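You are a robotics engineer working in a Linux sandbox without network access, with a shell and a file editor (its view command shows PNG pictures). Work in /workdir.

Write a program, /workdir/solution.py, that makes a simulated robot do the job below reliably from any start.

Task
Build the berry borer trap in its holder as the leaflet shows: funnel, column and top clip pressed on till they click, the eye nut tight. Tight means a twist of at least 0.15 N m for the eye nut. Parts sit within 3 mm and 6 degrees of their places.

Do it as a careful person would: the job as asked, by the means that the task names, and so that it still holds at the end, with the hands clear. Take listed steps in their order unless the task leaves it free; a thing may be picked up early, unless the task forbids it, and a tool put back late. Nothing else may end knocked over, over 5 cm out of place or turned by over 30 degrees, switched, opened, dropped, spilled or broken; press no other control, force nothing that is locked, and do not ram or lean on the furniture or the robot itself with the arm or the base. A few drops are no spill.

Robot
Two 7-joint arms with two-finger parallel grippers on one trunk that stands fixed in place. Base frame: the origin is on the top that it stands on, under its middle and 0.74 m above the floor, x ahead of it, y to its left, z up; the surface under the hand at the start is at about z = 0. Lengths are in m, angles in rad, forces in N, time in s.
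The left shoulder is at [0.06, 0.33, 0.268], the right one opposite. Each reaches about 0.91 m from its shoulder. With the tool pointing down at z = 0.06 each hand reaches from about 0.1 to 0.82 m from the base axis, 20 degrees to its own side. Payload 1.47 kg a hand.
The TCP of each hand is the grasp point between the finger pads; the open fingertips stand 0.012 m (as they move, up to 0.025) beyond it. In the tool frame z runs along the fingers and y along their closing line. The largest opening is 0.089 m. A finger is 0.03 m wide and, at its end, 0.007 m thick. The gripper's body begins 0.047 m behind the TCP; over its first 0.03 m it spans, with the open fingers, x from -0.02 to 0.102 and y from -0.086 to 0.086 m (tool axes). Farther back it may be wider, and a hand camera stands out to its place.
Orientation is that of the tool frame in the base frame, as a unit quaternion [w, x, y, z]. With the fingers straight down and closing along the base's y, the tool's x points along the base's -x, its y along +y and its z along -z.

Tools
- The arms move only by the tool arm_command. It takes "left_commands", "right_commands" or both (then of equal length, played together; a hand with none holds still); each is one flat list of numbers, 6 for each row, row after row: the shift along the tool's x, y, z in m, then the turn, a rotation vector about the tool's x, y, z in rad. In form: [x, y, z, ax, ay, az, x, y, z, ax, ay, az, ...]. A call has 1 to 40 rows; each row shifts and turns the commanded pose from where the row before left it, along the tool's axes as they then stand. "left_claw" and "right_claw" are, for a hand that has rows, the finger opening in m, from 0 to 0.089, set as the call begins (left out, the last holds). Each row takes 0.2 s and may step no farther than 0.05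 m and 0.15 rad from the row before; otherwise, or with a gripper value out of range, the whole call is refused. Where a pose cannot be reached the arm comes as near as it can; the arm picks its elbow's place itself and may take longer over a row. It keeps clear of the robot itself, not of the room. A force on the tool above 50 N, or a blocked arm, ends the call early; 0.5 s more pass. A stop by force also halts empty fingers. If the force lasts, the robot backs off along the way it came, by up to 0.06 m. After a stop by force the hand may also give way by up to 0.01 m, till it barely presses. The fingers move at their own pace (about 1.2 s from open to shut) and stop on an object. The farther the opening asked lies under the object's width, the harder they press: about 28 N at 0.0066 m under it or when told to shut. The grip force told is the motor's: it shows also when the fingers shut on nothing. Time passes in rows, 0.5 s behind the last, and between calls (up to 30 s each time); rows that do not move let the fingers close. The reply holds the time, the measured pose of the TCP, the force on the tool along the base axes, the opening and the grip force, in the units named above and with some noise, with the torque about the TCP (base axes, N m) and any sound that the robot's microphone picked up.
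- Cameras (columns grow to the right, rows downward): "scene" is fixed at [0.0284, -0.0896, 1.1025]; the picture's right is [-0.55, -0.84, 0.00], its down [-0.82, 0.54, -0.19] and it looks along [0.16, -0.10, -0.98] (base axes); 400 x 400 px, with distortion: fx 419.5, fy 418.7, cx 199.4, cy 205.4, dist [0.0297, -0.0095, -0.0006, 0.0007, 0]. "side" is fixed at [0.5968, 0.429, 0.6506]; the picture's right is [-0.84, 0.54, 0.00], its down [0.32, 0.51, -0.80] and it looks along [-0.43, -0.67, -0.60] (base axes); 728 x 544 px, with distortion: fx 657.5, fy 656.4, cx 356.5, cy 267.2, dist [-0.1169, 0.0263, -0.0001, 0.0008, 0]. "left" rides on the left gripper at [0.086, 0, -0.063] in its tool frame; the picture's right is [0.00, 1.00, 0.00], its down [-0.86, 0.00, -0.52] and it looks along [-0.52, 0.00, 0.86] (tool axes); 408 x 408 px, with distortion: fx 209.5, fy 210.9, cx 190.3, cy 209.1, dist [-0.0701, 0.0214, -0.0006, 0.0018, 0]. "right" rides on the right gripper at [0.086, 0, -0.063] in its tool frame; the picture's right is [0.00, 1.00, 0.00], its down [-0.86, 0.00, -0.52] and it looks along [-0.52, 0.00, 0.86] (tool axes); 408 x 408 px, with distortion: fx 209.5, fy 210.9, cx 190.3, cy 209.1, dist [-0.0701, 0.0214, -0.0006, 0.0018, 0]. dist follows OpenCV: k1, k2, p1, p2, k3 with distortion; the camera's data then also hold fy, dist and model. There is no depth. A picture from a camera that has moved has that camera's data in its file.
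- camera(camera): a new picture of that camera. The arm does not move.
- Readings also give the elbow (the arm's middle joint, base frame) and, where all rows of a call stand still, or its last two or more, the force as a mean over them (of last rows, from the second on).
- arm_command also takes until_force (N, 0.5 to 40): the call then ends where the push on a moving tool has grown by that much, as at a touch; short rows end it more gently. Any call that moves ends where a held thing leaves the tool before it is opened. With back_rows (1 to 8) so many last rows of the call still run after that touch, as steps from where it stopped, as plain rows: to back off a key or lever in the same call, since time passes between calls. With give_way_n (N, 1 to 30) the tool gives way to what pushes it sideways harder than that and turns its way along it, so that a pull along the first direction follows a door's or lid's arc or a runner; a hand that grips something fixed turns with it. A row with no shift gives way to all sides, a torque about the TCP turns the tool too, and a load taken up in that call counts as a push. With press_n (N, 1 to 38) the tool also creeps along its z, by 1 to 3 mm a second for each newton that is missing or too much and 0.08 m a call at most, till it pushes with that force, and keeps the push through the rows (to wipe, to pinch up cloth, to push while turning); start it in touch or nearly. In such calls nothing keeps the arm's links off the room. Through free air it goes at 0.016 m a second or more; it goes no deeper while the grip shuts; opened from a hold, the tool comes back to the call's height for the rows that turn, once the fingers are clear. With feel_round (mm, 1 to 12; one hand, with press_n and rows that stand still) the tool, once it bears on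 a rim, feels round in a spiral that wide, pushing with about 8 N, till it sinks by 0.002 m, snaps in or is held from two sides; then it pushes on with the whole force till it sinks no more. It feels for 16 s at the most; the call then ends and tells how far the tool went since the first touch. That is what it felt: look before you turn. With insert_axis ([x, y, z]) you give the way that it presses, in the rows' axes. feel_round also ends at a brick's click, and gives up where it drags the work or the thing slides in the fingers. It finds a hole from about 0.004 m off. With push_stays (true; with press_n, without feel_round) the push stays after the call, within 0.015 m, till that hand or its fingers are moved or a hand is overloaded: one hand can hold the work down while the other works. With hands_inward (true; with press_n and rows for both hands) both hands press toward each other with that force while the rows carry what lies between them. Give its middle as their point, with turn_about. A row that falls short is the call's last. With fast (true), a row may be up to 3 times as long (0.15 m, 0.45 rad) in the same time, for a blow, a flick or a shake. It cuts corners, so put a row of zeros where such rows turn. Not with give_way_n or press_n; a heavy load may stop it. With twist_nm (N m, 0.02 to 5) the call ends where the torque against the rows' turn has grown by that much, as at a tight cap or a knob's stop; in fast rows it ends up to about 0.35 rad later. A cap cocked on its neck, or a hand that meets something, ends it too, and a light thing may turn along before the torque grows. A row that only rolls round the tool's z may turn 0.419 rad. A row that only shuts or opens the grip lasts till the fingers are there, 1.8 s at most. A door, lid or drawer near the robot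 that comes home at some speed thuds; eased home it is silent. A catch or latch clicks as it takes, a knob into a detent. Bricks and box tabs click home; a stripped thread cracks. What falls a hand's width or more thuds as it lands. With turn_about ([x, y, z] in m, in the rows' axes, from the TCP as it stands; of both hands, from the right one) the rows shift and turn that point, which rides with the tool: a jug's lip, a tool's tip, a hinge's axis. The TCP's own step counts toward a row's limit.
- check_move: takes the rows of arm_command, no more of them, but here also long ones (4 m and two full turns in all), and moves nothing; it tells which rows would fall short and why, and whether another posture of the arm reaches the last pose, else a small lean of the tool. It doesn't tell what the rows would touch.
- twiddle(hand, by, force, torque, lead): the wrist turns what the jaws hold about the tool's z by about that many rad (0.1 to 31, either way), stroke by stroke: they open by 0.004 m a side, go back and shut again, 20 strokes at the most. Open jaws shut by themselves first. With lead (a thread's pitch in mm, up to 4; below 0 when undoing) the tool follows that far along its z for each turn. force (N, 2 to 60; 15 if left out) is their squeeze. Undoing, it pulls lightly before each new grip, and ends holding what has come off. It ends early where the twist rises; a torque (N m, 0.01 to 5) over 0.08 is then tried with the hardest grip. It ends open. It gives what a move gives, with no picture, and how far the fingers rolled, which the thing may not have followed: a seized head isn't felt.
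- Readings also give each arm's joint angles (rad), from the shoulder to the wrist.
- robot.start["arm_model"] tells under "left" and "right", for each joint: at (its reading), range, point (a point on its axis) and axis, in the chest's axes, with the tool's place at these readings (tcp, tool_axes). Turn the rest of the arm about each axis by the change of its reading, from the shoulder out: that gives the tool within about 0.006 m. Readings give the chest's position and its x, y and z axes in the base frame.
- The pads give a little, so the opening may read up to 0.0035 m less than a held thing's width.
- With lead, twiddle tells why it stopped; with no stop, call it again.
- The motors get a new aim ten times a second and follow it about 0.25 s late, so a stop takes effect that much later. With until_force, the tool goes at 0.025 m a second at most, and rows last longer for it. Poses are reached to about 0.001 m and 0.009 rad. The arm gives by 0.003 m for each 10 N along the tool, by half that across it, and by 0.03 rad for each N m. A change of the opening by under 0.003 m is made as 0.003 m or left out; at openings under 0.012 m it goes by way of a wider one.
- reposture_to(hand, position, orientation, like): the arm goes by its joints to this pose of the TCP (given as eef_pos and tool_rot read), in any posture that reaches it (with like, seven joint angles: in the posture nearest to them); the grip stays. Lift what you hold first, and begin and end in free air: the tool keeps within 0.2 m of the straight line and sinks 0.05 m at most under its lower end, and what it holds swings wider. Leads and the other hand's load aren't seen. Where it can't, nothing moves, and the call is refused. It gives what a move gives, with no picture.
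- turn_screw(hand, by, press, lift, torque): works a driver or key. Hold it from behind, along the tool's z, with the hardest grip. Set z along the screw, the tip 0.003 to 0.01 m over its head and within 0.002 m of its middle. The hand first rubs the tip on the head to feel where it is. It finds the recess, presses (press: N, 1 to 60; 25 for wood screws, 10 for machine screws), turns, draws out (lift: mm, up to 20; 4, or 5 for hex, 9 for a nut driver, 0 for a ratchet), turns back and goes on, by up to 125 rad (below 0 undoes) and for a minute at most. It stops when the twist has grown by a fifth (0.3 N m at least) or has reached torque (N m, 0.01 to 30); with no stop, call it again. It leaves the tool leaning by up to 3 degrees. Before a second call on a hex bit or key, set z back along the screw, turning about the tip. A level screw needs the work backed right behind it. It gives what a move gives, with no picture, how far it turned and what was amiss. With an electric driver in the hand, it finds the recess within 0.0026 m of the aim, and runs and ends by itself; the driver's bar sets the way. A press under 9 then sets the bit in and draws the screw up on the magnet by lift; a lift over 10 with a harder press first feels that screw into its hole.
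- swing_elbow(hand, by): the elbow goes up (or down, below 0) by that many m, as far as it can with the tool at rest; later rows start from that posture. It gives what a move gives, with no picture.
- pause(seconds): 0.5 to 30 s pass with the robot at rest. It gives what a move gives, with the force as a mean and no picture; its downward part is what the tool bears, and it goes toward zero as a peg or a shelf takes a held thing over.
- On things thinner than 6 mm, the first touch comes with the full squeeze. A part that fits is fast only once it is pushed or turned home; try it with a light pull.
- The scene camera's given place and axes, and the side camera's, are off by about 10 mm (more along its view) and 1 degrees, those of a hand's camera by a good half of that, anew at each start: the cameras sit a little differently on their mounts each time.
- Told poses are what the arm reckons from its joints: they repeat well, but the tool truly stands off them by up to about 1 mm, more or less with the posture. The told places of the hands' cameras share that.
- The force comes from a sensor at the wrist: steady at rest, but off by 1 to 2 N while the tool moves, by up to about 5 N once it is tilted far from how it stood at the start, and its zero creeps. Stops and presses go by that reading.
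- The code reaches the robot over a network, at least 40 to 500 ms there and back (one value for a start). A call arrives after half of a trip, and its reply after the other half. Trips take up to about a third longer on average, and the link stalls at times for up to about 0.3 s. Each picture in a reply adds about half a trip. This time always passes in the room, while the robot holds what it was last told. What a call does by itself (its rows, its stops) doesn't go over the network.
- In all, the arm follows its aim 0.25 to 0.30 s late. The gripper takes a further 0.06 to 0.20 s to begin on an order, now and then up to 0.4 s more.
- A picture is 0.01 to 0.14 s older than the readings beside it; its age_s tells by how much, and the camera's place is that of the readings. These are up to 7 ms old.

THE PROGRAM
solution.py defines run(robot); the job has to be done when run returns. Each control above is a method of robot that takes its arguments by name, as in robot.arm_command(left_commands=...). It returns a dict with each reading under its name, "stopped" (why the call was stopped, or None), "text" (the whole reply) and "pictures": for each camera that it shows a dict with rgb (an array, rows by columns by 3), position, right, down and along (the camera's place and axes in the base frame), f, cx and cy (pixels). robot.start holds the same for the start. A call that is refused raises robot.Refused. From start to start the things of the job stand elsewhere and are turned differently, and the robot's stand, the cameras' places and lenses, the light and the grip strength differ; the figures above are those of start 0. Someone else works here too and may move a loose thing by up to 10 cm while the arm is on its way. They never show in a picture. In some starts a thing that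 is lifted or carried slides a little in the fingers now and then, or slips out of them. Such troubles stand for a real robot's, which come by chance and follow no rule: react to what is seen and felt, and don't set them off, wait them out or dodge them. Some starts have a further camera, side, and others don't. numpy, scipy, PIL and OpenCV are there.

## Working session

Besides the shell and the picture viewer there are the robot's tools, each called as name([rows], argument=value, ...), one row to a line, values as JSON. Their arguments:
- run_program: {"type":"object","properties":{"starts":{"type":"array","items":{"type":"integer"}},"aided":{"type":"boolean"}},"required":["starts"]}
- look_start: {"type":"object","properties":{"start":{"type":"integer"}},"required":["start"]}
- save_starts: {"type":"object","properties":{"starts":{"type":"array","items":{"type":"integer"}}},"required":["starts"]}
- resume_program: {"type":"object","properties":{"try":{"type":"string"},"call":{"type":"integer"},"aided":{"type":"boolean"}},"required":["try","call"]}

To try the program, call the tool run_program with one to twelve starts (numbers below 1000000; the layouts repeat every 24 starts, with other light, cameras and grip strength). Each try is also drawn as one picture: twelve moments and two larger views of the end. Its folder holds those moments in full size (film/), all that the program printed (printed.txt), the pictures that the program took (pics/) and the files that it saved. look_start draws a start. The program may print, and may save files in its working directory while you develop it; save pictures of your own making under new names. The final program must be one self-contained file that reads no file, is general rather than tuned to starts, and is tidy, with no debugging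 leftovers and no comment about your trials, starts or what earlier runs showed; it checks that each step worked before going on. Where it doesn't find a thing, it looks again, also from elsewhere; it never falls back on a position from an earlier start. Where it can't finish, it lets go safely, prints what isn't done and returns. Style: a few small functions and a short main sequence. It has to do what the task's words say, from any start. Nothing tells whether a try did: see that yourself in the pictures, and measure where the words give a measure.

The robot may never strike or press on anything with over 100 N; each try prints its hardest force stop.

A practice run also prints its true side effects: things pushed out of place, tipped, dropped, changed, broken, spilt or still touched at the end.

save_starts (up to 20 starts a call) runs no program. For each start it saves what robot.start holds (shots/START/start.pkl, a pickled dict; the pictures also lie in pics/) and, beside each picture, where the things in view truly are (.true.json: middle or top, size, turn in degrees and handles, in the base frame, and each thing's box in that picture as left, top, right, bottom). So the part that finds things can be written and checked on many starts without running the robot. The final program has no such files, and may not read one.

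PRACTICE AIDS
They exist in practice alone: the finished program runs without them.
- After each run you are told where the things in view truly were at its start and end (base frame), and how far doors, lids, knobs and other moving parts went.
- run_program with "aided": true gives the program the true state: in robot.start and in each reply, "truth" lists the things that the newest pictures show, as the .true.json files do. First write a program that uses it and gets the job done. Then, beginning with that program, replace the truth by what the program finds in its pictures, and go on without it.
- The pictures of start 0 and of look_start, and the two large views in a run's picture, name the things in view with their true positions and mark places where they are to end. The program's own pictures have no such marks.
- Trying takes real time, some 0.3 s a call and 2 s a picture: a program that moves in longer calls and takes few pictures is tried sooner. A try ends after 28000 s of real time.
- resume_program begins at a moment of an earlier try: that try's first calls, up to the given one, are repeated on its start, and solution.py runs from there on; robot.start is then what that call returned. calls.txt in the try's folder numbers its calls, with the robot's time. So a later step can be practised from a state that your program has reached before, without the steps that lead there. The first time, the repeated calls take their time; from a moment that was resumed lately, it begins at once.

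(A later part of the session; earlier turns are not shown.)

run_program(starts=[113,114,115,116])

```text
start 113: the program ran to its end; ended at 748 s after 309 calls; force stops 0; side effects: none; picture: runs/030_start113/film.png
truly, at the start (base frame, m): catch jar middle [0.376, 0.128, 0.031], turned -146.0 degrees; lift strainer middle [0.326, -0.05, 0.039], turned -96.0 degrees; trap vane middle [0.243, -0.387, 0.04], turned -93.0 degrees; trap vane middle [0.279, -0.389, 0.04], turned -93.0 degrees; trap vane middle [0.315, -0.39, 0.04], turned -93.0 degrees; trap vane middle [0.351, -0.392, 0.04], turned -93.0 degrees; lure vial middle [0.193, -0.087, 0.026], turned -66.0 degrees; rain roof middle [0.111, -0.501, 0.016], turned 23.0 degrees; trap funnel middle [0.135, 0.122, 0.038], turned -97.0 degrees; slotted column middle [0.328, -0.28, 0.018], turned 116.0 degrees; top clip middle [0.251, -0.002, 0.029], turned 163.0 degrees; eye nut middle [0.353, 0.211, 0.008], turned 96.0 degrees; leaflet middle [0.57, -0.098, 0.133], turned -83.0 degrees
truly, at the end (base frame, m): catch jar middle [0.265, -0.172, 0.039], turned 87.0 degrees; lift strainer middle [0.265, -0.173, 0.051], turned 177.0 degrees; trap vane middle [0.243, -0.387, 0.04], turned -93.0 degrees; trap vane middle [0.277, -0.39, 0.04], turned -93.0 degrees; trap vane middle [0.317, -0.392, 0.04], turned -93.0 degrees; trap vane middle [0.349, -0.393, 0.04], turned -93.0 degrees; lure vial middle [0.193, -0.087, 0.026], turned -66.0 degrees; rain roof middle [0.111, -0.501, 0.016], turned 23.0 degrees; trap funnel middle [0.265, -0.172, 0.098], turned 177.0 degrees; slotted column middle [0.247, -0.266, 0.017], turned -73.0 degrees; top clip middle [0.246, 0.004, 0.029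], turned 163.0 degrees; eye nut middle [0.353, 0.211, 0.008], turned 96.0 degrees
DROP catch jar from [256.0, -16.0, 170.0]
the catch jar is not where it was
the lift strainer is not where it was
DROP funnel from [264.0, -173.0, 117.0]
the funnel is not where it was
DROP column from [573.0, -304.0, 334.0]
the column is not where it was
the right hand got no hold of the column
the column is not where it was
the column is not where it was
the column is not where it was
no hand can get at the part
no hand can get at the part
no hand can get at the part
no hand can get at the part
no hand can get at the part
Stopped: the column could not be handled. Not done: column, vane, vane, vane, vane, lure vial, top clip, rain roof, eye nut.

start 114: the program ran to its end; ended at 937 s after 447 calls; force stops 0; side effects: none; picture: runs/030_start114/film.png
truly, at the start (base frame, m): catch jar middle [0.134, -0.077, 0.031], turned 42.0 degrees; lift strainer middle [0.297, 0.131, 0.039], turned -10.0 degrees; trap vane middle [0.27, -0.287, 0.04], turned -88.0 degrees; trap vane middle [0.306, -0.286, 0.04], turned -88.0 degrees; trap vane middle [0.342, -0.285, 0.04], turned -88.0 degrees; trap vane middle [0.378, -0.284, 0.04], turned -88.0 degrees; lure vial middle [0.374, -0.073, 0.026], turned -30.0 degrees; rain roof middle [0.22, -0.431, 0.016], turned -114.0 degrees; trap funnel middle [0.074, 0.149, 0.038], turned 10.0 degrees; slotted column middle [0.511, -0.269, 0.018], turned 115.0 degrees; top clip middle [0.242, -0.179, 0.029], turned -163.0 degrees; eye nut middle [0.318, 0.022, 0.008], turned 70.0 degrees; leaflet middle [0.569, 0.046, 0.133], turned -93.0 degrees
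truly, at the end (base frame, m): catch jar middle [0.276, -0.071, 0.039], turned 2.0 degrees; lift strainer middle [0.289, 0.165, 0.039], turned 45.0 degrees; trap vane middle [0.27, -0.287, 0.04], turned -88.0 degrees; trap vane middle [0.306, -0.286, 0.04], turned -88.0 degrees; trap vane middle [0.342, -0.285, 0.04], turned -88.0 degrees; trap vane middle [0.378, -0.284, 0.04], turned -88.0 degrees; lure vial middle [0.374, -0.073, 0.026], turned -30.0 degrees; rain roof middle [0.22, -0.431, 0.016], turned -114.0 degrees; trap funnel middle [0.074, 0.149, 0.038], turned 10.0 degrees; slotted column middle [0.511, -0.269, 0.018], turned 115.0 degrees; top clip middle [0.242, -0.179, 0.029], turned -163.0 degrees; eye nut middle [0.395, 0.064, 0.008], turned 45.0 degrees
the left hand got no hold of the catch jar
the catch jar is not where it was
DROP catch jar from [431.0, 83.0, 214.0]
the catch jar is not where it was
the lift strainer catches 59 mm above its seat
the lift strainer catches 59 mm above its seat
the lift strainer catches 60 mm above its seat
the lift strainer catches 60 mm above its seat
the lift strainer catches 59 mm above its seat
the lift strainer catches 59 mm above its seat
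the lift strainer catches 59 mm above its seat
the lift strainer catches 59 mm above its seat
the lift strainer could not be passed to the other hand
the lift strainer catches 59 mm above its seat
Stopped: the lift strainer could not be handled. Not done: lift strainer, funnel, column, vane, vane, vane, vane, lure vial, top clip, rain roof, eye nut.

start 115: the program ran to its end; ended at 1362 s after 631 calls; force stops 0; side effects: none; picture: runs/030_start115/film.png
truly, at the start (base frame, m): catch jar middle [0.423, -0.217, 0.031], turned -54.0 degrees; lift strainer middle [0.141, -0.089, 0.039], turned -77.0 degrees; trap vane middle [0.496, -0.304, 0.04], turned -39.0 degrees; trap vane middle [0.518, -0.275, 0.04], turned -39.0 degrees; trap vane middle [0.541, -0.247, 0.04], turned -39.0 degrees; trap vane middle [0.564, -0.219, 0.04], turned -39.0 degrees; lure vial middle [0.57, -0.159, 0.026], turned 142.0 degrees; rain roof middle [0.433, -0.41, 0.016], turned 28.0 degrees; trap funnel middle [0.07, 0.126, 0.038], turned 125.0 degrees; slotted column middle [0.472, -0.116, 0.018], turned 20.0 degrees; top clip middle [0.691, -0.337, 0.029], turned -160.0 degrees; eye nut middle [0.356, -0.047, 0.008], turned -60.0 degrees; leaflet middle [0.524, 0.063, 0.133], turned -40.0 degrees
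truly, at the end (base frame, m): catch jar middle [0.335, -0.16, 0.039], turned -41.0 degrees; lift strainer middle [0.335, -0.16, 0.051], turned -43.0 degrees; trap vane middle [0.363, -0.185, 0.146], turned -41.0 degrees; trap vane middle [0.359, -0.133, 0.146], turned 50.0 degrees; trap vane middle [0.306, -0.136, 0.146], turned -41.0 degrees; trap vane middle [0.311, -0.188, 0.146], turned 49.0 degrees; lure vial middle [0.335, -0.16, 0.184], turned 148.0 degrees; rain roof middle [0.335, -0.161, 0.219], turned 85.0 degrees; trap funnel middle [0.335, -0.16, 0.098], turned -41.0 degrees; slotted column middle [0.335, -0.16, 0.153], turned 139.0 degrees; top clip middle [0.335, -0.16, 0.214], turned -131.0 degrees; eye nut middle [0.335, -0.16, 0.253], turned 93.0 degrees; leaflet middle [0.524, 0.063, 0.133], turned -40.0 degrees
DROP lift strainer from [336.0, -160.0, 112.0]
the lift strainer is not where it was
DROP funnel from [271.0, 19.0, 397.0]
the funnel is not where it was
DROP column from [471.0, -115.0, 97.0]
the column is not where it was
DROP vane from [363.0, -183.0, 309.0]
the vane is not where it was
DROP vane from [384.0, -222.0, 260.0]
the vane is not where it was
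the vane could not be passed to the other hand
the vane is not where it was
DROP eye nut from [345.0, 34.0, 287.0]
the eye nut is not where it was

start 116: the program ran to its end; ended at 1529 s after 749 calls; force stops 1, the hardest at 50 N; side effects: none; picture: runs/030_start116/film.png
truly, at the start (base frame, m): catch jar middle [0.202, -0.062, 0.031], turned 160.0 degrees; lift strainer middle [0.447, -0.28, 0.039], turned -103.0 degrees; trap vane middle [0.273, -0.467, 0.04], turned -92.0 degrees; trap vane middle [0.309, -0.469, 0.04], turned -92.0 degrees; trap vane middle [0.345, -0.47, 0.04], turned -92.0 degrees; trap vane middle [0.381, -0.471, 0.04], turned -92.0 degrees; lure vial middle [0.356, -0.251, 0.026], turned -158.0 degrees; rain roof middle [0.268, -0.636, 0.016], turned -87.0 degrees; trap funnel middle [0.324, 0.086, 0.038], turned -83.0 degrees; slotted column middle [0.422, -0.149, 0.018], turned 25.0 degrees; top clip middle [0.412, -0.355, 0.029], turned -22.0 degrees; eye nut middle [0.402, -0.066, 0.008], turned 70.0 degrees; leaflet middle [0.626, -0.335, 0.133], turned -86.0 degrees
truly, at the end (base frame, m): catch jar middle [0.291, -0.253, 0.039], turned 176.0 degrees; lift strainer middle [0.291, -0.253, 0.051], turned -94.0 degrees; trap vane middle [0.293, -0.216, 0.146], turned 87.0 degrees; trap vane middle [0.328, -0.255, 0.146], turned -3.0 degrees; trap vane middle [0.288, -0.29, 0.146], turned 86.0 degrees; trap vane middle [0.253, -0.25, 0.146], turned -4.0 degrees; lure vial middle [0.291, -0.252, 0.184], turned -159.0 degrees; rain roof middle [0.291, -0.253, 0.219], turned -28.0 degrees; trap funnel middle [0.291, -0.253, 0.098], turned -93.0 degrees; slotted column middle [0.291, -0.253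, 0.153], turned -93.0 degrees; top clip middle [0.291, -0.253, 0.214], turned -3.0 degrees; eye nut middle [0.291, -0.253, 0.253], turned 104.0 degrees
DROP lift strainer from [447.0, -279.0, 119.0]
the lift strainer is not where it was
DROP funnel from [325.0, 86.0, 117.0]
the funnel is not where it was
DROP vane from [255.0, -251.0, 259.0]
the vane is not where it was
the right hand got no hold of the vane
the right hand got no hold of the vane
the right hand got no hold of the vane
the right hand got no hold of the vane
the vane is not where it was
DROP vane from [339.0, -395.0, 267.0]
the vane is not where it was
DROP vane from [374.0, -355.0, 263.0]
the vane is not where it was
DROP vane from [272.0, -465.0, 120.0]
the vane is not where it was
DROP rain roof from [268.0, -636.0, 96.0]
the rain roof is not where it was
the rain roof is not where it was
DROP eye nut from [402.0, -65.0, 87.0]
the eye nut is not where it was
```

```bash
cd /workdir; ls; wc -l src/*.py; cat build.sh; ls runs | tail -20
```

```text
build.sh
dev
old
pics
runs
shots
solution.py
src
start0
tmp
   91 src/a_poses.py
  123 src/b_shapes.py
  162 src/c_things.py
  321 src/d_sight.py
  315 src/e_arms.py
  182 src/f_cell.py
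  460 src/g_job.py
 1654 total
#!/bin/bash
# usage: build.sh [final | "python lines" [extra files]]
cd /workdir; cat src/[a-y]_*.py > solution.py
if [ "$1" != final ]; then cat dev/harness.py >> solution.py; for f in "${@:2}"; do cat $f >> solution.py; done; echo "$1" >> solution.py; fi
python3 -c "import solution" && wc -l solution.py; rm -rf __pycache__
026_start6
026_start8
027_start6
028_start6
029_start103
029_start104
029_start105
029_start106
029_start107
029_start108
029_start109
029_start110
029_start111
029_start112
029_start5
029_start6
030_start113
030_start114
030_start115
030_start116
```

```bash
cd /workdir; cat src/g_job.py
```

```text
# ---------------------------------------------------------------- the leaflet's steps

@dataclass(eq=False)
class Step:
    """A part's seat. Lengths are in mm."""
    kind: Kind
    on: Kind  # the part that bears it
    place: np.ndarray  # its pose in that part's frame
    entry: float  # how far above its seat it first meets the trap
    low: float  # how far above its seat it may stop and yet be let go
    drop: float = 0.0  # how far above its seat the fingers can go no farther
    wide: float = 0.0  # how far outward it keeps till it enters
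    press: tuple = ()  # for a part that clicks: the height and the opening at which the fingertips press on it

    def seats(self, trap, height=0.0, aside=(0, 0)):
        """All poses in which the part sits alike, or is alike so far off its seat."""
        bearer = next(thing for thing in trap if thing.kind is self.on)
        alike = spins(12 if self.kind is NUT else self.kind.symmetry)
        return bearer.pose @ self.place @ pose(np.r_[aside, height] * MM) @ alike

    def seat(self, trap, part, height=0.0, aside=(0, 0)):
        seats = self.seats(trap, height, aside)
        return seats[gap(seats, part.pose)[1].argmin()]

    def offset(self, trap, part):
        """How far a part is from its seat: sideways and upward."""
        x, y, z = (inv(self.seats(trap)[0]) @ part.pose)[:3, 3] / MM
        return np.hypot(x, y), z

    def bears(self, trap, part, height=2.5):
        """Whether a part stands upright on its seat, or no higher than so far above it."""
        aside, above = self.offset(trap, part)
        return aside < 2.5 and -2.5 < above < height and lean_of(part.pose) < 6 * DEG


STEPS = [Step(JAR, HOLDER, shift(z=8 * MM), entry=25, low=18),
         Step(STRAINER, JAR, shift(z=4 * MM), entry=58, low=30),
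         Step(FUNNEL, JAR, shift(z=52 * MM), entry=10, low=6, press=(68.2, 0)),
         Step(COLUMN, FUNNEL, shift(z=50 * MM), entry=18.2, low=10, press=(85, 10)),
         *[Step(VANE, COLUMN, turn @ shift(x=36.8 * MM), entry=73, low=20, wide=2.5) for turn in spins(4)],
         Step(VIAL, COLUMN, shift(z=48 * MM), entry=37, low=28, drop=14),
         Step(CLIP, COLUMN, shift(z=75 * MM), entry=10, low=6, press=(33, 10)),
         Step(ROOF, CLIP, shift(z=18 * MM), entry=39, low=8),
         Step(NUT, CLIP, shift(z=49 * MM), entry=8, low=5)]

BACK, LIFT, HOVER = 0.07, 0.08, 0.04
PITCH, TIGHT = 1 * MM, 0.22
PECKS = (0, 0), (0, 0.9), (0, -0.9), (-1, 0), (1, 0), (-0.9, 1.5), (-0.9, -1.5)  # mm


# ---------------------------------------------------------------- choosing grips

def tilt_cost(tools):
    return 0.5 * lean_of(tools, -Z) ** 2


def open_hands(grips):
    return hand_balls(grips["width"] + AJAR)


def variants(kind, grips):
    """The grips, once for each turn in which the part looks alike."""
    grips = np.repeat(grips, kind.symmetry)
    grips["tool"] = np.tile(spins(kind.symmetry), (len(grips) // kind.symmetry, 1, 1)) @ grips["tool"]
    return grips


def picking_ways(part, grips):
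    goals = part.pose @ grips["tool"]
    return np.stack([goals @ shift(z=-BACK), goals, shift(z=LIFT) @ goals], 1)


def setting_ways(cell, step, tools):
    """For tool poses in the part's frame and each seat, the way down to it and off, and the cost of the tool's tilt."""
    goals = (step.seats(cell.trap, step.drop) @ tools[:, None]).reshape(-1, 4, 4)
    above = shift(z=(step.entry - step.drop) * MM + HOVER) @ goals
    return np.stack([above, goals, goals @ shift(z=-0.05)], 1), tilt_cost(goals)


def setting_costs(cell, arm, step, part, hints, count):
    """For each of a part's grips, the cost of setting it with an arm; those with low hints are tried first."""
    grips = part.kind.grips
    ways, costs = setting_ways(cell, step, grips["tool"])
    seats = len(ways) // len(grips)
    totals = arm.reach(ways, np.repeat(open_hands(grips), seats, 0), cell.obstacles(part),
                       costs + np.repeat(grips["cost"] + hints, seats), count=count)[1]
    return totals.reshape(-1, seats).min(1) - hints


def takers(kind, costs, givers):
    """The grips that set a part best, and their costs for each of the giver's hands: infinite where hands would meet."""
    best = np.argsort(costs)[:96 // kind.symmetry]
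    grips = kind.grips[best]
    grips["cost"] = costs[best]
    grips = variants(kind, grips)
    hands = carried(grips["tool"], open_hands(grips))
    room = np.array([room_between(hands, giver) for giver in givers])
    return grips, grips["cost"] + np.where(room > MM, 0.004 / np.maximum(room, MM), np.inf)


def plan_pick(cell, step, part):
    """The cost of picking a part, the arm, and grips by which it can be set, if need be by way of the other hand."""
    kind, plans = part.kind, []
    grips = variants(kind, kind.grips)
    ways = picking_ways(part, grips)
    hints = np.minimum(tilt_cost(ways[:, 1]).reshape(-1, kind.symmetry).min(1), 2)
    for count, handed in ((80, False), (400, True)):
        setting = {arm: setting_costs(cell, arm, step, part, hints, count) if step else kind.grips["cost"]
                   for arm in cell.arms}
        for arm in cell.arms:
            onward = setting[arm]
            if handed:
                givers = carried(kind.grips["tool"], open_hands(kind.grips))
                onward = np.minimum(onward, 2 + kind.grips["cost"] + takers(kind, setting[arm.other], givers)[1].min(1))
            grips["cost"] = tilt_cost(ways[:, 1]) + np.repeat(onward, kind.symmetry)
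            totals = arm.reach(ways, open_hands(grips), cell.obstacles(part), grips["cost"], count=count)[1]
            plans.append((totals.min(), arm, grips[totals < totals.min() + 1]))
        plans.sort(key=FIRST)
        if plans[0][0] < 4:
            break
    return plans[0]


def meeting_places(cell, giver, grips):
    """Ways for the giver's hand where the other can take its load by one of some grips, and their costs."""
    taker, part = giver.other, giver.load
    poses = np.tile(np.eye(4), (6000, 1, 1))
    poses[:, :3, :3] = Rotation.from_quat(cell.random.normal(size=(len(poses), 4))).as_matrix()
    places = poses[:, :3, 3] = cell.random.uniform((0.22, -0.3, 0.14), (0.5, 0.3, 0.26), (len(poses), 3))
    grips = cell.random.choice(grips, len(poses))
    giving, taking = poses @ inv(giver.hold), poses @ grips["tool"]
    costs = grips["cost"] + 20 * np.maximum(0.18 - np.linalg.norm((places - cell.trap[0].middle)[:, :2], axis=1), 0)
    for arm, tools in ((giver, giving), (taker, taking)):
        costs += 2 - 2 * (tools[:, :3, 2] * unit(places - arm.chain.points[1] - 0.15 * Z)).sum(1)
    giving, taking = np.stack([giving, giving @ shift(z=-0.05)], 1), np.stack([taking @ shift(z=-BACK), taking], 1)
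    takers_q, costs = taker.reach(taking, open_hands(grips), cell.obstacles(part), costs, count=150)
    givers_q, costs = giver.reach(giving, giver.tool_balls(), cell.obstacles(part), costs, count=150)
    good = np.isfinite(costs)
    links = [np.concatenate(arm.chain.links(q[good])[1:], 1) for arm, q in ((giver, givers_q), (taker, takers_q))]
    costs[good] += np.where(room_between(*links) > 0.02, 0, np.inf)
    return giving, costs


# ---------------------------------------------------------------- handling parts

def grasp(arm, part, grip):
    """Go in along the fingers and shut them on a part."""
    goal = part.pose @ grip["tool"]
    arm.move(goal @ shift(z=-0.8 * BACK))
    arm.touch(goal, 6, 5 * MM)
    if gap(goal, arm.tool)[0] < 3 * MM:
        arm.open(0)
        if max(grip["width"] - 3.5 * MM, MM) < arm.reading("width") < grip["width"] + 2.5 * MM:
            arm.load, arm.hold = part, inv(grip["tool"])
            return
        arm.open(grip["width"] + AJAR)
    arm.failures.append(goal)
    arm.glide(goal @ shift(z=-BACK))
    raise Trouble(f"the {arm.hand} hand got no hold of the {part.name}")


def release(arm):
    arm.load = None
    arm.open(arm.reading("width") + AJAR)
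    arm.move(arm.aim @ shift(z=-0.05))


def bring_a_hand(cell, ways, width, costs=0.0):
    """Bring one of the hands, opened so far, to the beginning of one of some ways; returns the arm and the way."""
    for arm in sorted(cell.arms, key=lambda arm: gap(arm.tool, ways[0, 0])[0] + lean_of(arm.tool, -Z)):
        best = arm.go_to_any(ways, costs, tool_balls=hand_balls(width))
        if best is not None:
            arm.open(width)
            return arm, ways[best]
    raise Trouble("no hand can get at the part")


def drag(cell, part):
    """Under the fingertips, draw a part that no hand can grip toward more room."""
    points = apply(part.pose, part.kind.shape.edges[0])
    top = pose(points[points[:, 2] > points[:, 2].max() - 3 * MM].mean(0))
    pulls = np.array([pose(0.05 * turn[:3, 0]) for turn in spins(12)])
    bases = np.vstack([arm.chain.base for arm in cell.arms])
    balls = carried(pulls @ part.pose, part.kind.shape.balls)
    room = np.minimum(room_among(balls, cell.obstacles(part)[1:], 0.1), room_between(balls, bases) - 0.08)
    far = np.linalg.norm((pulls @ top)[:, :3, 3] - cell.trap[0].middle, axis=1)
    tools = np.array([top @ turn @ spin(axis, 0.5) @ DOWN @ shift(z=-tip_depth(0))
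                      for turn in spins(8) for axis in (0 * X, X, -X, Y, -Y)])
    ways = np.array([[shift(z=HOVER) @ tool, shift(z=3 * MM) @ tool, shift(z=3 * MM) @ pull @ tool]
                     for pull in pulls for tool in tools])
    arm, way = bring_a_hand(cell, ways, 0, np.add.outer(5 * far - 40 * room, tilt_cost(tools)).ravel() + 4)
    if cell.see_again(part, [arm.look()]) and arm.touch(shift(z=-0.01) @ way[1], 2):
        arm.glide(way[2] @ inv(way[1]) @ arm.aim, 2 * MM, press_n=3, insert_axis=(-way[1, 2, :3]).tolist())
    arm.move(shift(z=HOVER) @ arm.aim)


def pick(cell, step, part):
    """Look at a part from close by, and lift it."""
    for _ in range(4):
        _, arm, grips = plan_pick(cell, step, part)
        if not len(grips):
            drag(cell, part)
            cell.lose(part)
        ways = picking_ways(part, grips)
        best = arm.go_to_any(ways, grips["cost"], tool_balls=open_hands(grips))
        if best is None:
            arm.failures += list(ways[:, 0])
            continue
        arm.open(grips[best]["width"] + AJAR)
        if not cell.see_again(part, [arm.look()]):
            cell.lose(part)
        alike = variants(part.kind, grips[[best]])
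        ways = picking_ways(part, alike)
        best = gap(ways[:, 0], arm.tool)[1].argmin()
        room = room_among(carried(ways[best, 1], open_hands(alike[best])), cell.obstacles(part))
        if is_near(ways[best, 0], arm.tool) and room > -MM:
            grasp(arm, part, alike[best])
            arm.glide(shift(z=LIFT) @ arm.aim)
            return arm
    raise Trouble(f"the {part.name} could not be picked")


def hand_over(cell, step, giver):
    """Pass a part to the other hand, in a grip by which it can be set."""
    taker, part = giver.other, giver.load

    def givers_hand():
        return carried(inv(giver.hold), hand_balls(giver.reading("width") + AJAR))

    setting = setting_costs(cell, taker, step, part, 0, 400)
    for _ in range(4):
        grips, (costs,) = takers(part.kind, setting, [givers_hand()])
        grips["cost"] = costs
        grips = grips[costs < costs.min() + 0.5]
        if not len(grips) or giver.go_to_any(*meeting_places(cell, giver, grips)) is None:
            continue
        links = np.concatenate(giver.chain.links(giver.posture[None])[1:], 1)[0]
        best = taker.go_to_any(picking_ways(part, grips)[:, :2], grips["cost"], links, open_hands(grips))
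        if best is None:
            giver.failures.append(giver.tool)
            continue
        taker.open(grips[best]["width"] + AJAR)
        if not cell.see_load(giver, [taker.look(), giver.look()]):
            break
        room = room_between(carried(grips[best]["tool"], open_hands(grips[best])), givers_hand())
        if is_near(picking_ways(part, grips)[best, 0], taker.tool) and room > -MM:
            grasp(taker, part, grips[best])
            return release(giver)
    put_down(cell, giver)
    raise Trouble(f"the {part.name} could not be passed to the other hand")


def put_down(cell, arm):
    """Lay a held part on a free place of the bench, between the robot and the leaflet."""
    part, kind = arm.load, arm.load.kind
    leaflet = next(thing for thing in cell.things if thing.kind is LEAFLET)
    corners = np.vstack([each.chain.base[0, :3] for each in cell.arms] + [apply(leaflet.pose, x * X) for x in (-0.3, 0.3)])
    spots = cell.random.dirichlet([0.7] * 4, 400) @ corners * [1, 1, 0]
    balls = np.c_[spots + 0.06 * Z, np.full(len(spots), kind.shape.radius)][:, None]
    room = np.minimum(room_among(balls, cell.obstacles(part)[1:], 0.07),
                      room_between(balls, np.vstack([each.chain.base for each in cell.arms])) - 0.08)
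    far = np.abs(np.linalg.norm(spots - cell.trap[0].middle, axis=1) - 0.22)
    spots = spots[np.argsort(far - 10 * room)[:5]]
    places, costs = zip(*[(pose(spot) @ turn @ rest @ like, 0.3 * min(i, 1)) for spot in spots for turn in spins(8)
                          for i, rest in enumerate(kind.rests) for like in spins(kind.symmetry)])
    anyhow = [pose(spot + kind.shape.radius * Z) @ turn @ DOWN @ arm.hold for spot in spots for turn in spins(8)]
    goals = np.array([*places, *anyhow]) @ inv(arm.hold)
    ways = np.stack([shift(z=HOVER + kind.shape.radius) @ goals, goals, goals @ shift(z=-0.05)], 1)
    costs = tilt_cost(goals) + [*costs, *[4] * len(anyhow)]
    best = arm.go_to_any(ways, costs, tool_balls=hand_balls(arm.reading("width") + AJAR))
    if best is None:
        raise Trouble(f"there is no way to put the {part.name} down")
    arm.touch(shift(z=-0.06) @ goals[best], 3, 2.5 * MM)
    release(arm)
    part.pose = goals[best] @ arm.hold


def clear_holder(cell, parts):
    """Move aside the parts that the growing trap would make hard to get at."""
    later = copy.copy(cell)
    later.trap = cell.trap[:1]
    for done, (step, part) in enumerate(zip(STEPS, parts)):
        later.things = [thing for thing in cell.things if thing not in parts[:done]] + later.trap[1:]
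        if np.linalg.norm(part.middle - cell.trap[0].middle) < 0.17 and done > 2 and part.kind is not VANE:
            if plan_pick(later, step, part)[0] > max(plan_pick(cell, None, part)[0] + 4.5, 6):
                persist(cell, part, lambda: put_down(cell, cell.carrier(part) or pick(cell, None, part)))
        later.trap.append(Thing(step.kind, step.seats(later.trap)[0]))


# ---------------------------------------------------------------- setting parts

def watch(cell, arm, step, shunned):
    """A picture from the other hand of where a part enters its seat."""
    seat = step.seats(cell.trap)[0]
    body = arm.body(None, hand_balls(arm.reading("width") + AJAR))
    down = max(0.0, arm.load.pose[2, 3] - seat[2, 3])
    beside = np.vstack([body + [0, 0, -share * down, 0.004] for share in (0, 0.5, 1)])
    if arm.other.reading("width") < 0.08:
        arm.other.open(0.089)
    return cell.look_at(apply(seat, (step.entry + 10) * MM * Z), 0.19, 0.4, [shunned], [arm.other], beside)


def tool_over(cell, arm, step, height, aside=(0, 0)):
    """The tool pose that puts the load so many mm off its seat."""
    return step.seat(cell.trap, arm.load, height, aside) @ inv(arm.hold)


def present(cell, step, part):
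    """Bring a held part over its seat and measure it there from several sides; returns the arm that holds it."""
    for _ in range(4):
        arm = cell.carrier(part)
        ways, costs = setting_ways(cell, step, inv(arm.hold)[None])
        hand = hand_balls(arm.reading("width") + AJAR)
        if arm.go_to_any(ways, np.where(costs + arm.doubts(ways) < 3, costs, np.inf), tool_balls=hand) is None:
            hand_over(cell, step, arm)
            continue
        views = watch(cell, arm, step, np.cross(Z, arm.tool[:3, 1])) + [arm.look()]
        if not cell.see_load(arm, views):
            views += watch(cell, arm, step, views[0].eye - part.middle)
            if not cell.see_load(arm, views):
                put_down(cell, arm)
                raise Trouble(f"the {part.name} does not show in the hand")
        room = room_among(carried(tool_over(cell, arm, step, step.drop), hand), cell.obstacles(part))
        if is_near(tool_over(cell, arm, step, step.entry + HOVER / MM), arm.tool) and room > -MM:
            close = step.entry + 10, (step.wide, 0)
            arm.touch(tool_over(cell, arm, step, *close), 4, 5 * MM)
            views = [arm.other.look()]
            views += watch(cell, arm, step, views[0].eye - part.middle) + [arm.look()]
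            if cell.see_load(arm, views) and gap(step.seat(cell.trap, part, *close), part.pose)[0] < 4 * MM:
                return arm
            arm.touch(shift(z=HOVER) @ arm.aim, 6, 5 * MM)
    raise Trouble(f"the {part.name} could not be brought over its seat")


def lower(cell, arm, step):
    """Lower a held part into its seat; where it catches, try a little to the sides."""
    part, height = arm.load, step.entry
    for aside in PECKS:
        arm.touch(tool_over(cell, arm, step, height + 3, aside), 5)
        free = arm.reading("force")[2]
        arm.touch(tool_over(cell, arm, step, step.drop - 3, aside), 3)
        height = step.offset(cell.trap, part)[1]
        if height < step.low:
            return
        arm.touch(tool_over(cell, arm, step, height + 3, aside), 8)
        if step.kind is NUT and arm.reading("force")[2] < free - 1.4:  # it is on the thread: the trap hangs on it
            arm.glide(tool_over(cell, arm, step, height, aside))
            return
    arm.failures.append(tool_over(cell, arm, step, step.drop))
    arm.touch(tool_over(cell, arm, step, step.entry + 25), 8, 5 * MM)
    raise Trouble(f"the {part.name} catches {height:.0f} mm above its seat")


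def press_home(cell, step, part):
    """Press on a part with the fingertips till it clicks."""
    height, width = np.array(step.press) * MM
    goals = part.pose @ spins(4) @ shift(z=height) @ DOWN @ shift(z=-tip_depth(width))
    arm, way = bring_a_hand(cell, np.stack([shift(z=z) @ goals for z in (0.025, 3 * MM)], 1), width)
    arm.touch(shift(z=-0.01) @ way[1], 4)
    cell.call("arm_command", **{f"{arm.hand}_commands": [0.0] * 6 * 12}, press_n=38)
    arm.move(shift(z=0.025) @ way[0])


def screw(cell, part):
    """Turn the nut down the stud by half turns till it is tight."""
    goals = part.pose @ spins(2) @ shift(z=17 * MM) @ DOWN @ shift(z=-tip_depth(6 * MM))
    rolls = [goals @ spin(Z, angle) for angle in np.linspace(0, PI + 0.3, 5)]
    arm, way = bring_a_hand(cell, np.stack([shift(z=HOVER) @ goals, *rolls], 1), 0.04)
    arm.touch(way[1], 4, 5 * MM)
    tight, strokes = False, 0
    while not tight and strokes < 14:
        start = way[1] @ shift(z=min(strokes, 8) * PITCH / 2)
        arm.roll(start, -0.4)
        arm.open(0)
        tight = (arm.roll(start @ shift(z=PITCH / 2) @ spin(Z, PI), 0.1, twist_nm=TIGHT)
                 and arm.roll(arm.aim @ spin(Z, 0.3), 0.02, twist_nm=TIGHT))
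        arm.open(0.04)
        strokes += 1
    arm.move(shift(z=0.05) @ arm.aim)
    if not tight:
        raise Trouble("the eye nut does not get tight")


def is_seated(cell, step, part, views):
    """Fit a part that was let go at its seat to the pictures; tells whether it sits there."""
    seat = part.pose = step.seat(cell.trap, part)
    fit(views, cell.trap, cell.trap_slacks(), cell.things)
    upright = pose(part.middle, seat[:3, :3]) @ spin(X, PI / 2)
    rating = search(part, views, cell.things, upright, 16 * MM, 0, (3 * MM, 1), trust=1.2)
    return rating > PLAUSIBLE and step.bears(cell.trap, part)


def check_seat(cell, step, part):
    """Make sure that a part sits in its place, looking from more sides while it does not seem to."""
    views, middle = [arm.look() for arm in cell.arms], part.middle
    for looks in range(3):
        if looks:
            views += cell.look_at(middle, 0.19, 0.5, [views[-1].eye - middle])
        if is_seated(cell, step, part, views):
            return
    cell.lose(part)


def set_part(cell, step, part):
    if not cell.carrier(part) and not step.bears(cell.trap, part, step.low if step.press or step.kind is NUT else 2.5):
        pick(cell, step, part)
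    if cell.carrier(part):
        arm = present(cell, step, part)
        lower(cell, arm, step)
        release(arm)
    if step.press and not cell.heard("snap"):
        press_home(cell, step, part)
    if step.kind is NUT:
        screw(cell, part)
    check_seat(cell, step, part)
    if step.press and not cell.heard("snap"):
        raise Trouble(f"the {part.name} did not click")
    part.pose = step.seat(cell.trap, part)
    cell.trap.append(part)


def persist(cell, part, work, seats=()):
    """Do some work with a part; after each trouble, draw the hands back, find the part if it is lost, and try again."""
    for _ in range(10):
        try:
            if part not in cell.things:
                slots = [slot for slot in cell.slots if all(gap(slot, thing.pose)[0] > 8 * MM for thing in cell.things)]
                cell.seek(part, [*seats] + (slots if part.kind is VANE else []))
            return work()
        except Trouble as trouble:
            print(trouble)
            for arm in cell.arms:
                arm.back_off(part)
    raise Trouble(f"the {part.name} could not be handled")


def mount(cell, step, part):
    cell.sounds.clear()
    for arm in cell.arms:
        arm.failures.clear()
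    persist(cell, part, lambda: set_part(cell, step, part), step.seats(cell.trap)[:1])


def run(robot):
    cell = Cell(robot)
    try:
        found = cell.survey([FUNNEL, ROOF, JAR, COLUMN, CLIP, STRAINER, VIAL, NUT])
        parts = sorted(found, key=lambda part: [step.kind for step in STEPS].index(part.kind))
        clear_holder(cell, parts)
        for step, part in zip(STEPS, parts):
            mount(cell, step, part)
    except Trouble as trouble:
        left = [step.kind.name for step in STEPS[max(len(cell.trap) - 1, 0):]]
        print(f"Stopped: {trouble}. Not done: {', '.join(left)}.")
    for arm in cell.arms:
        if arm.load:
            put_down(cell, arm)
        arm.retire()
```

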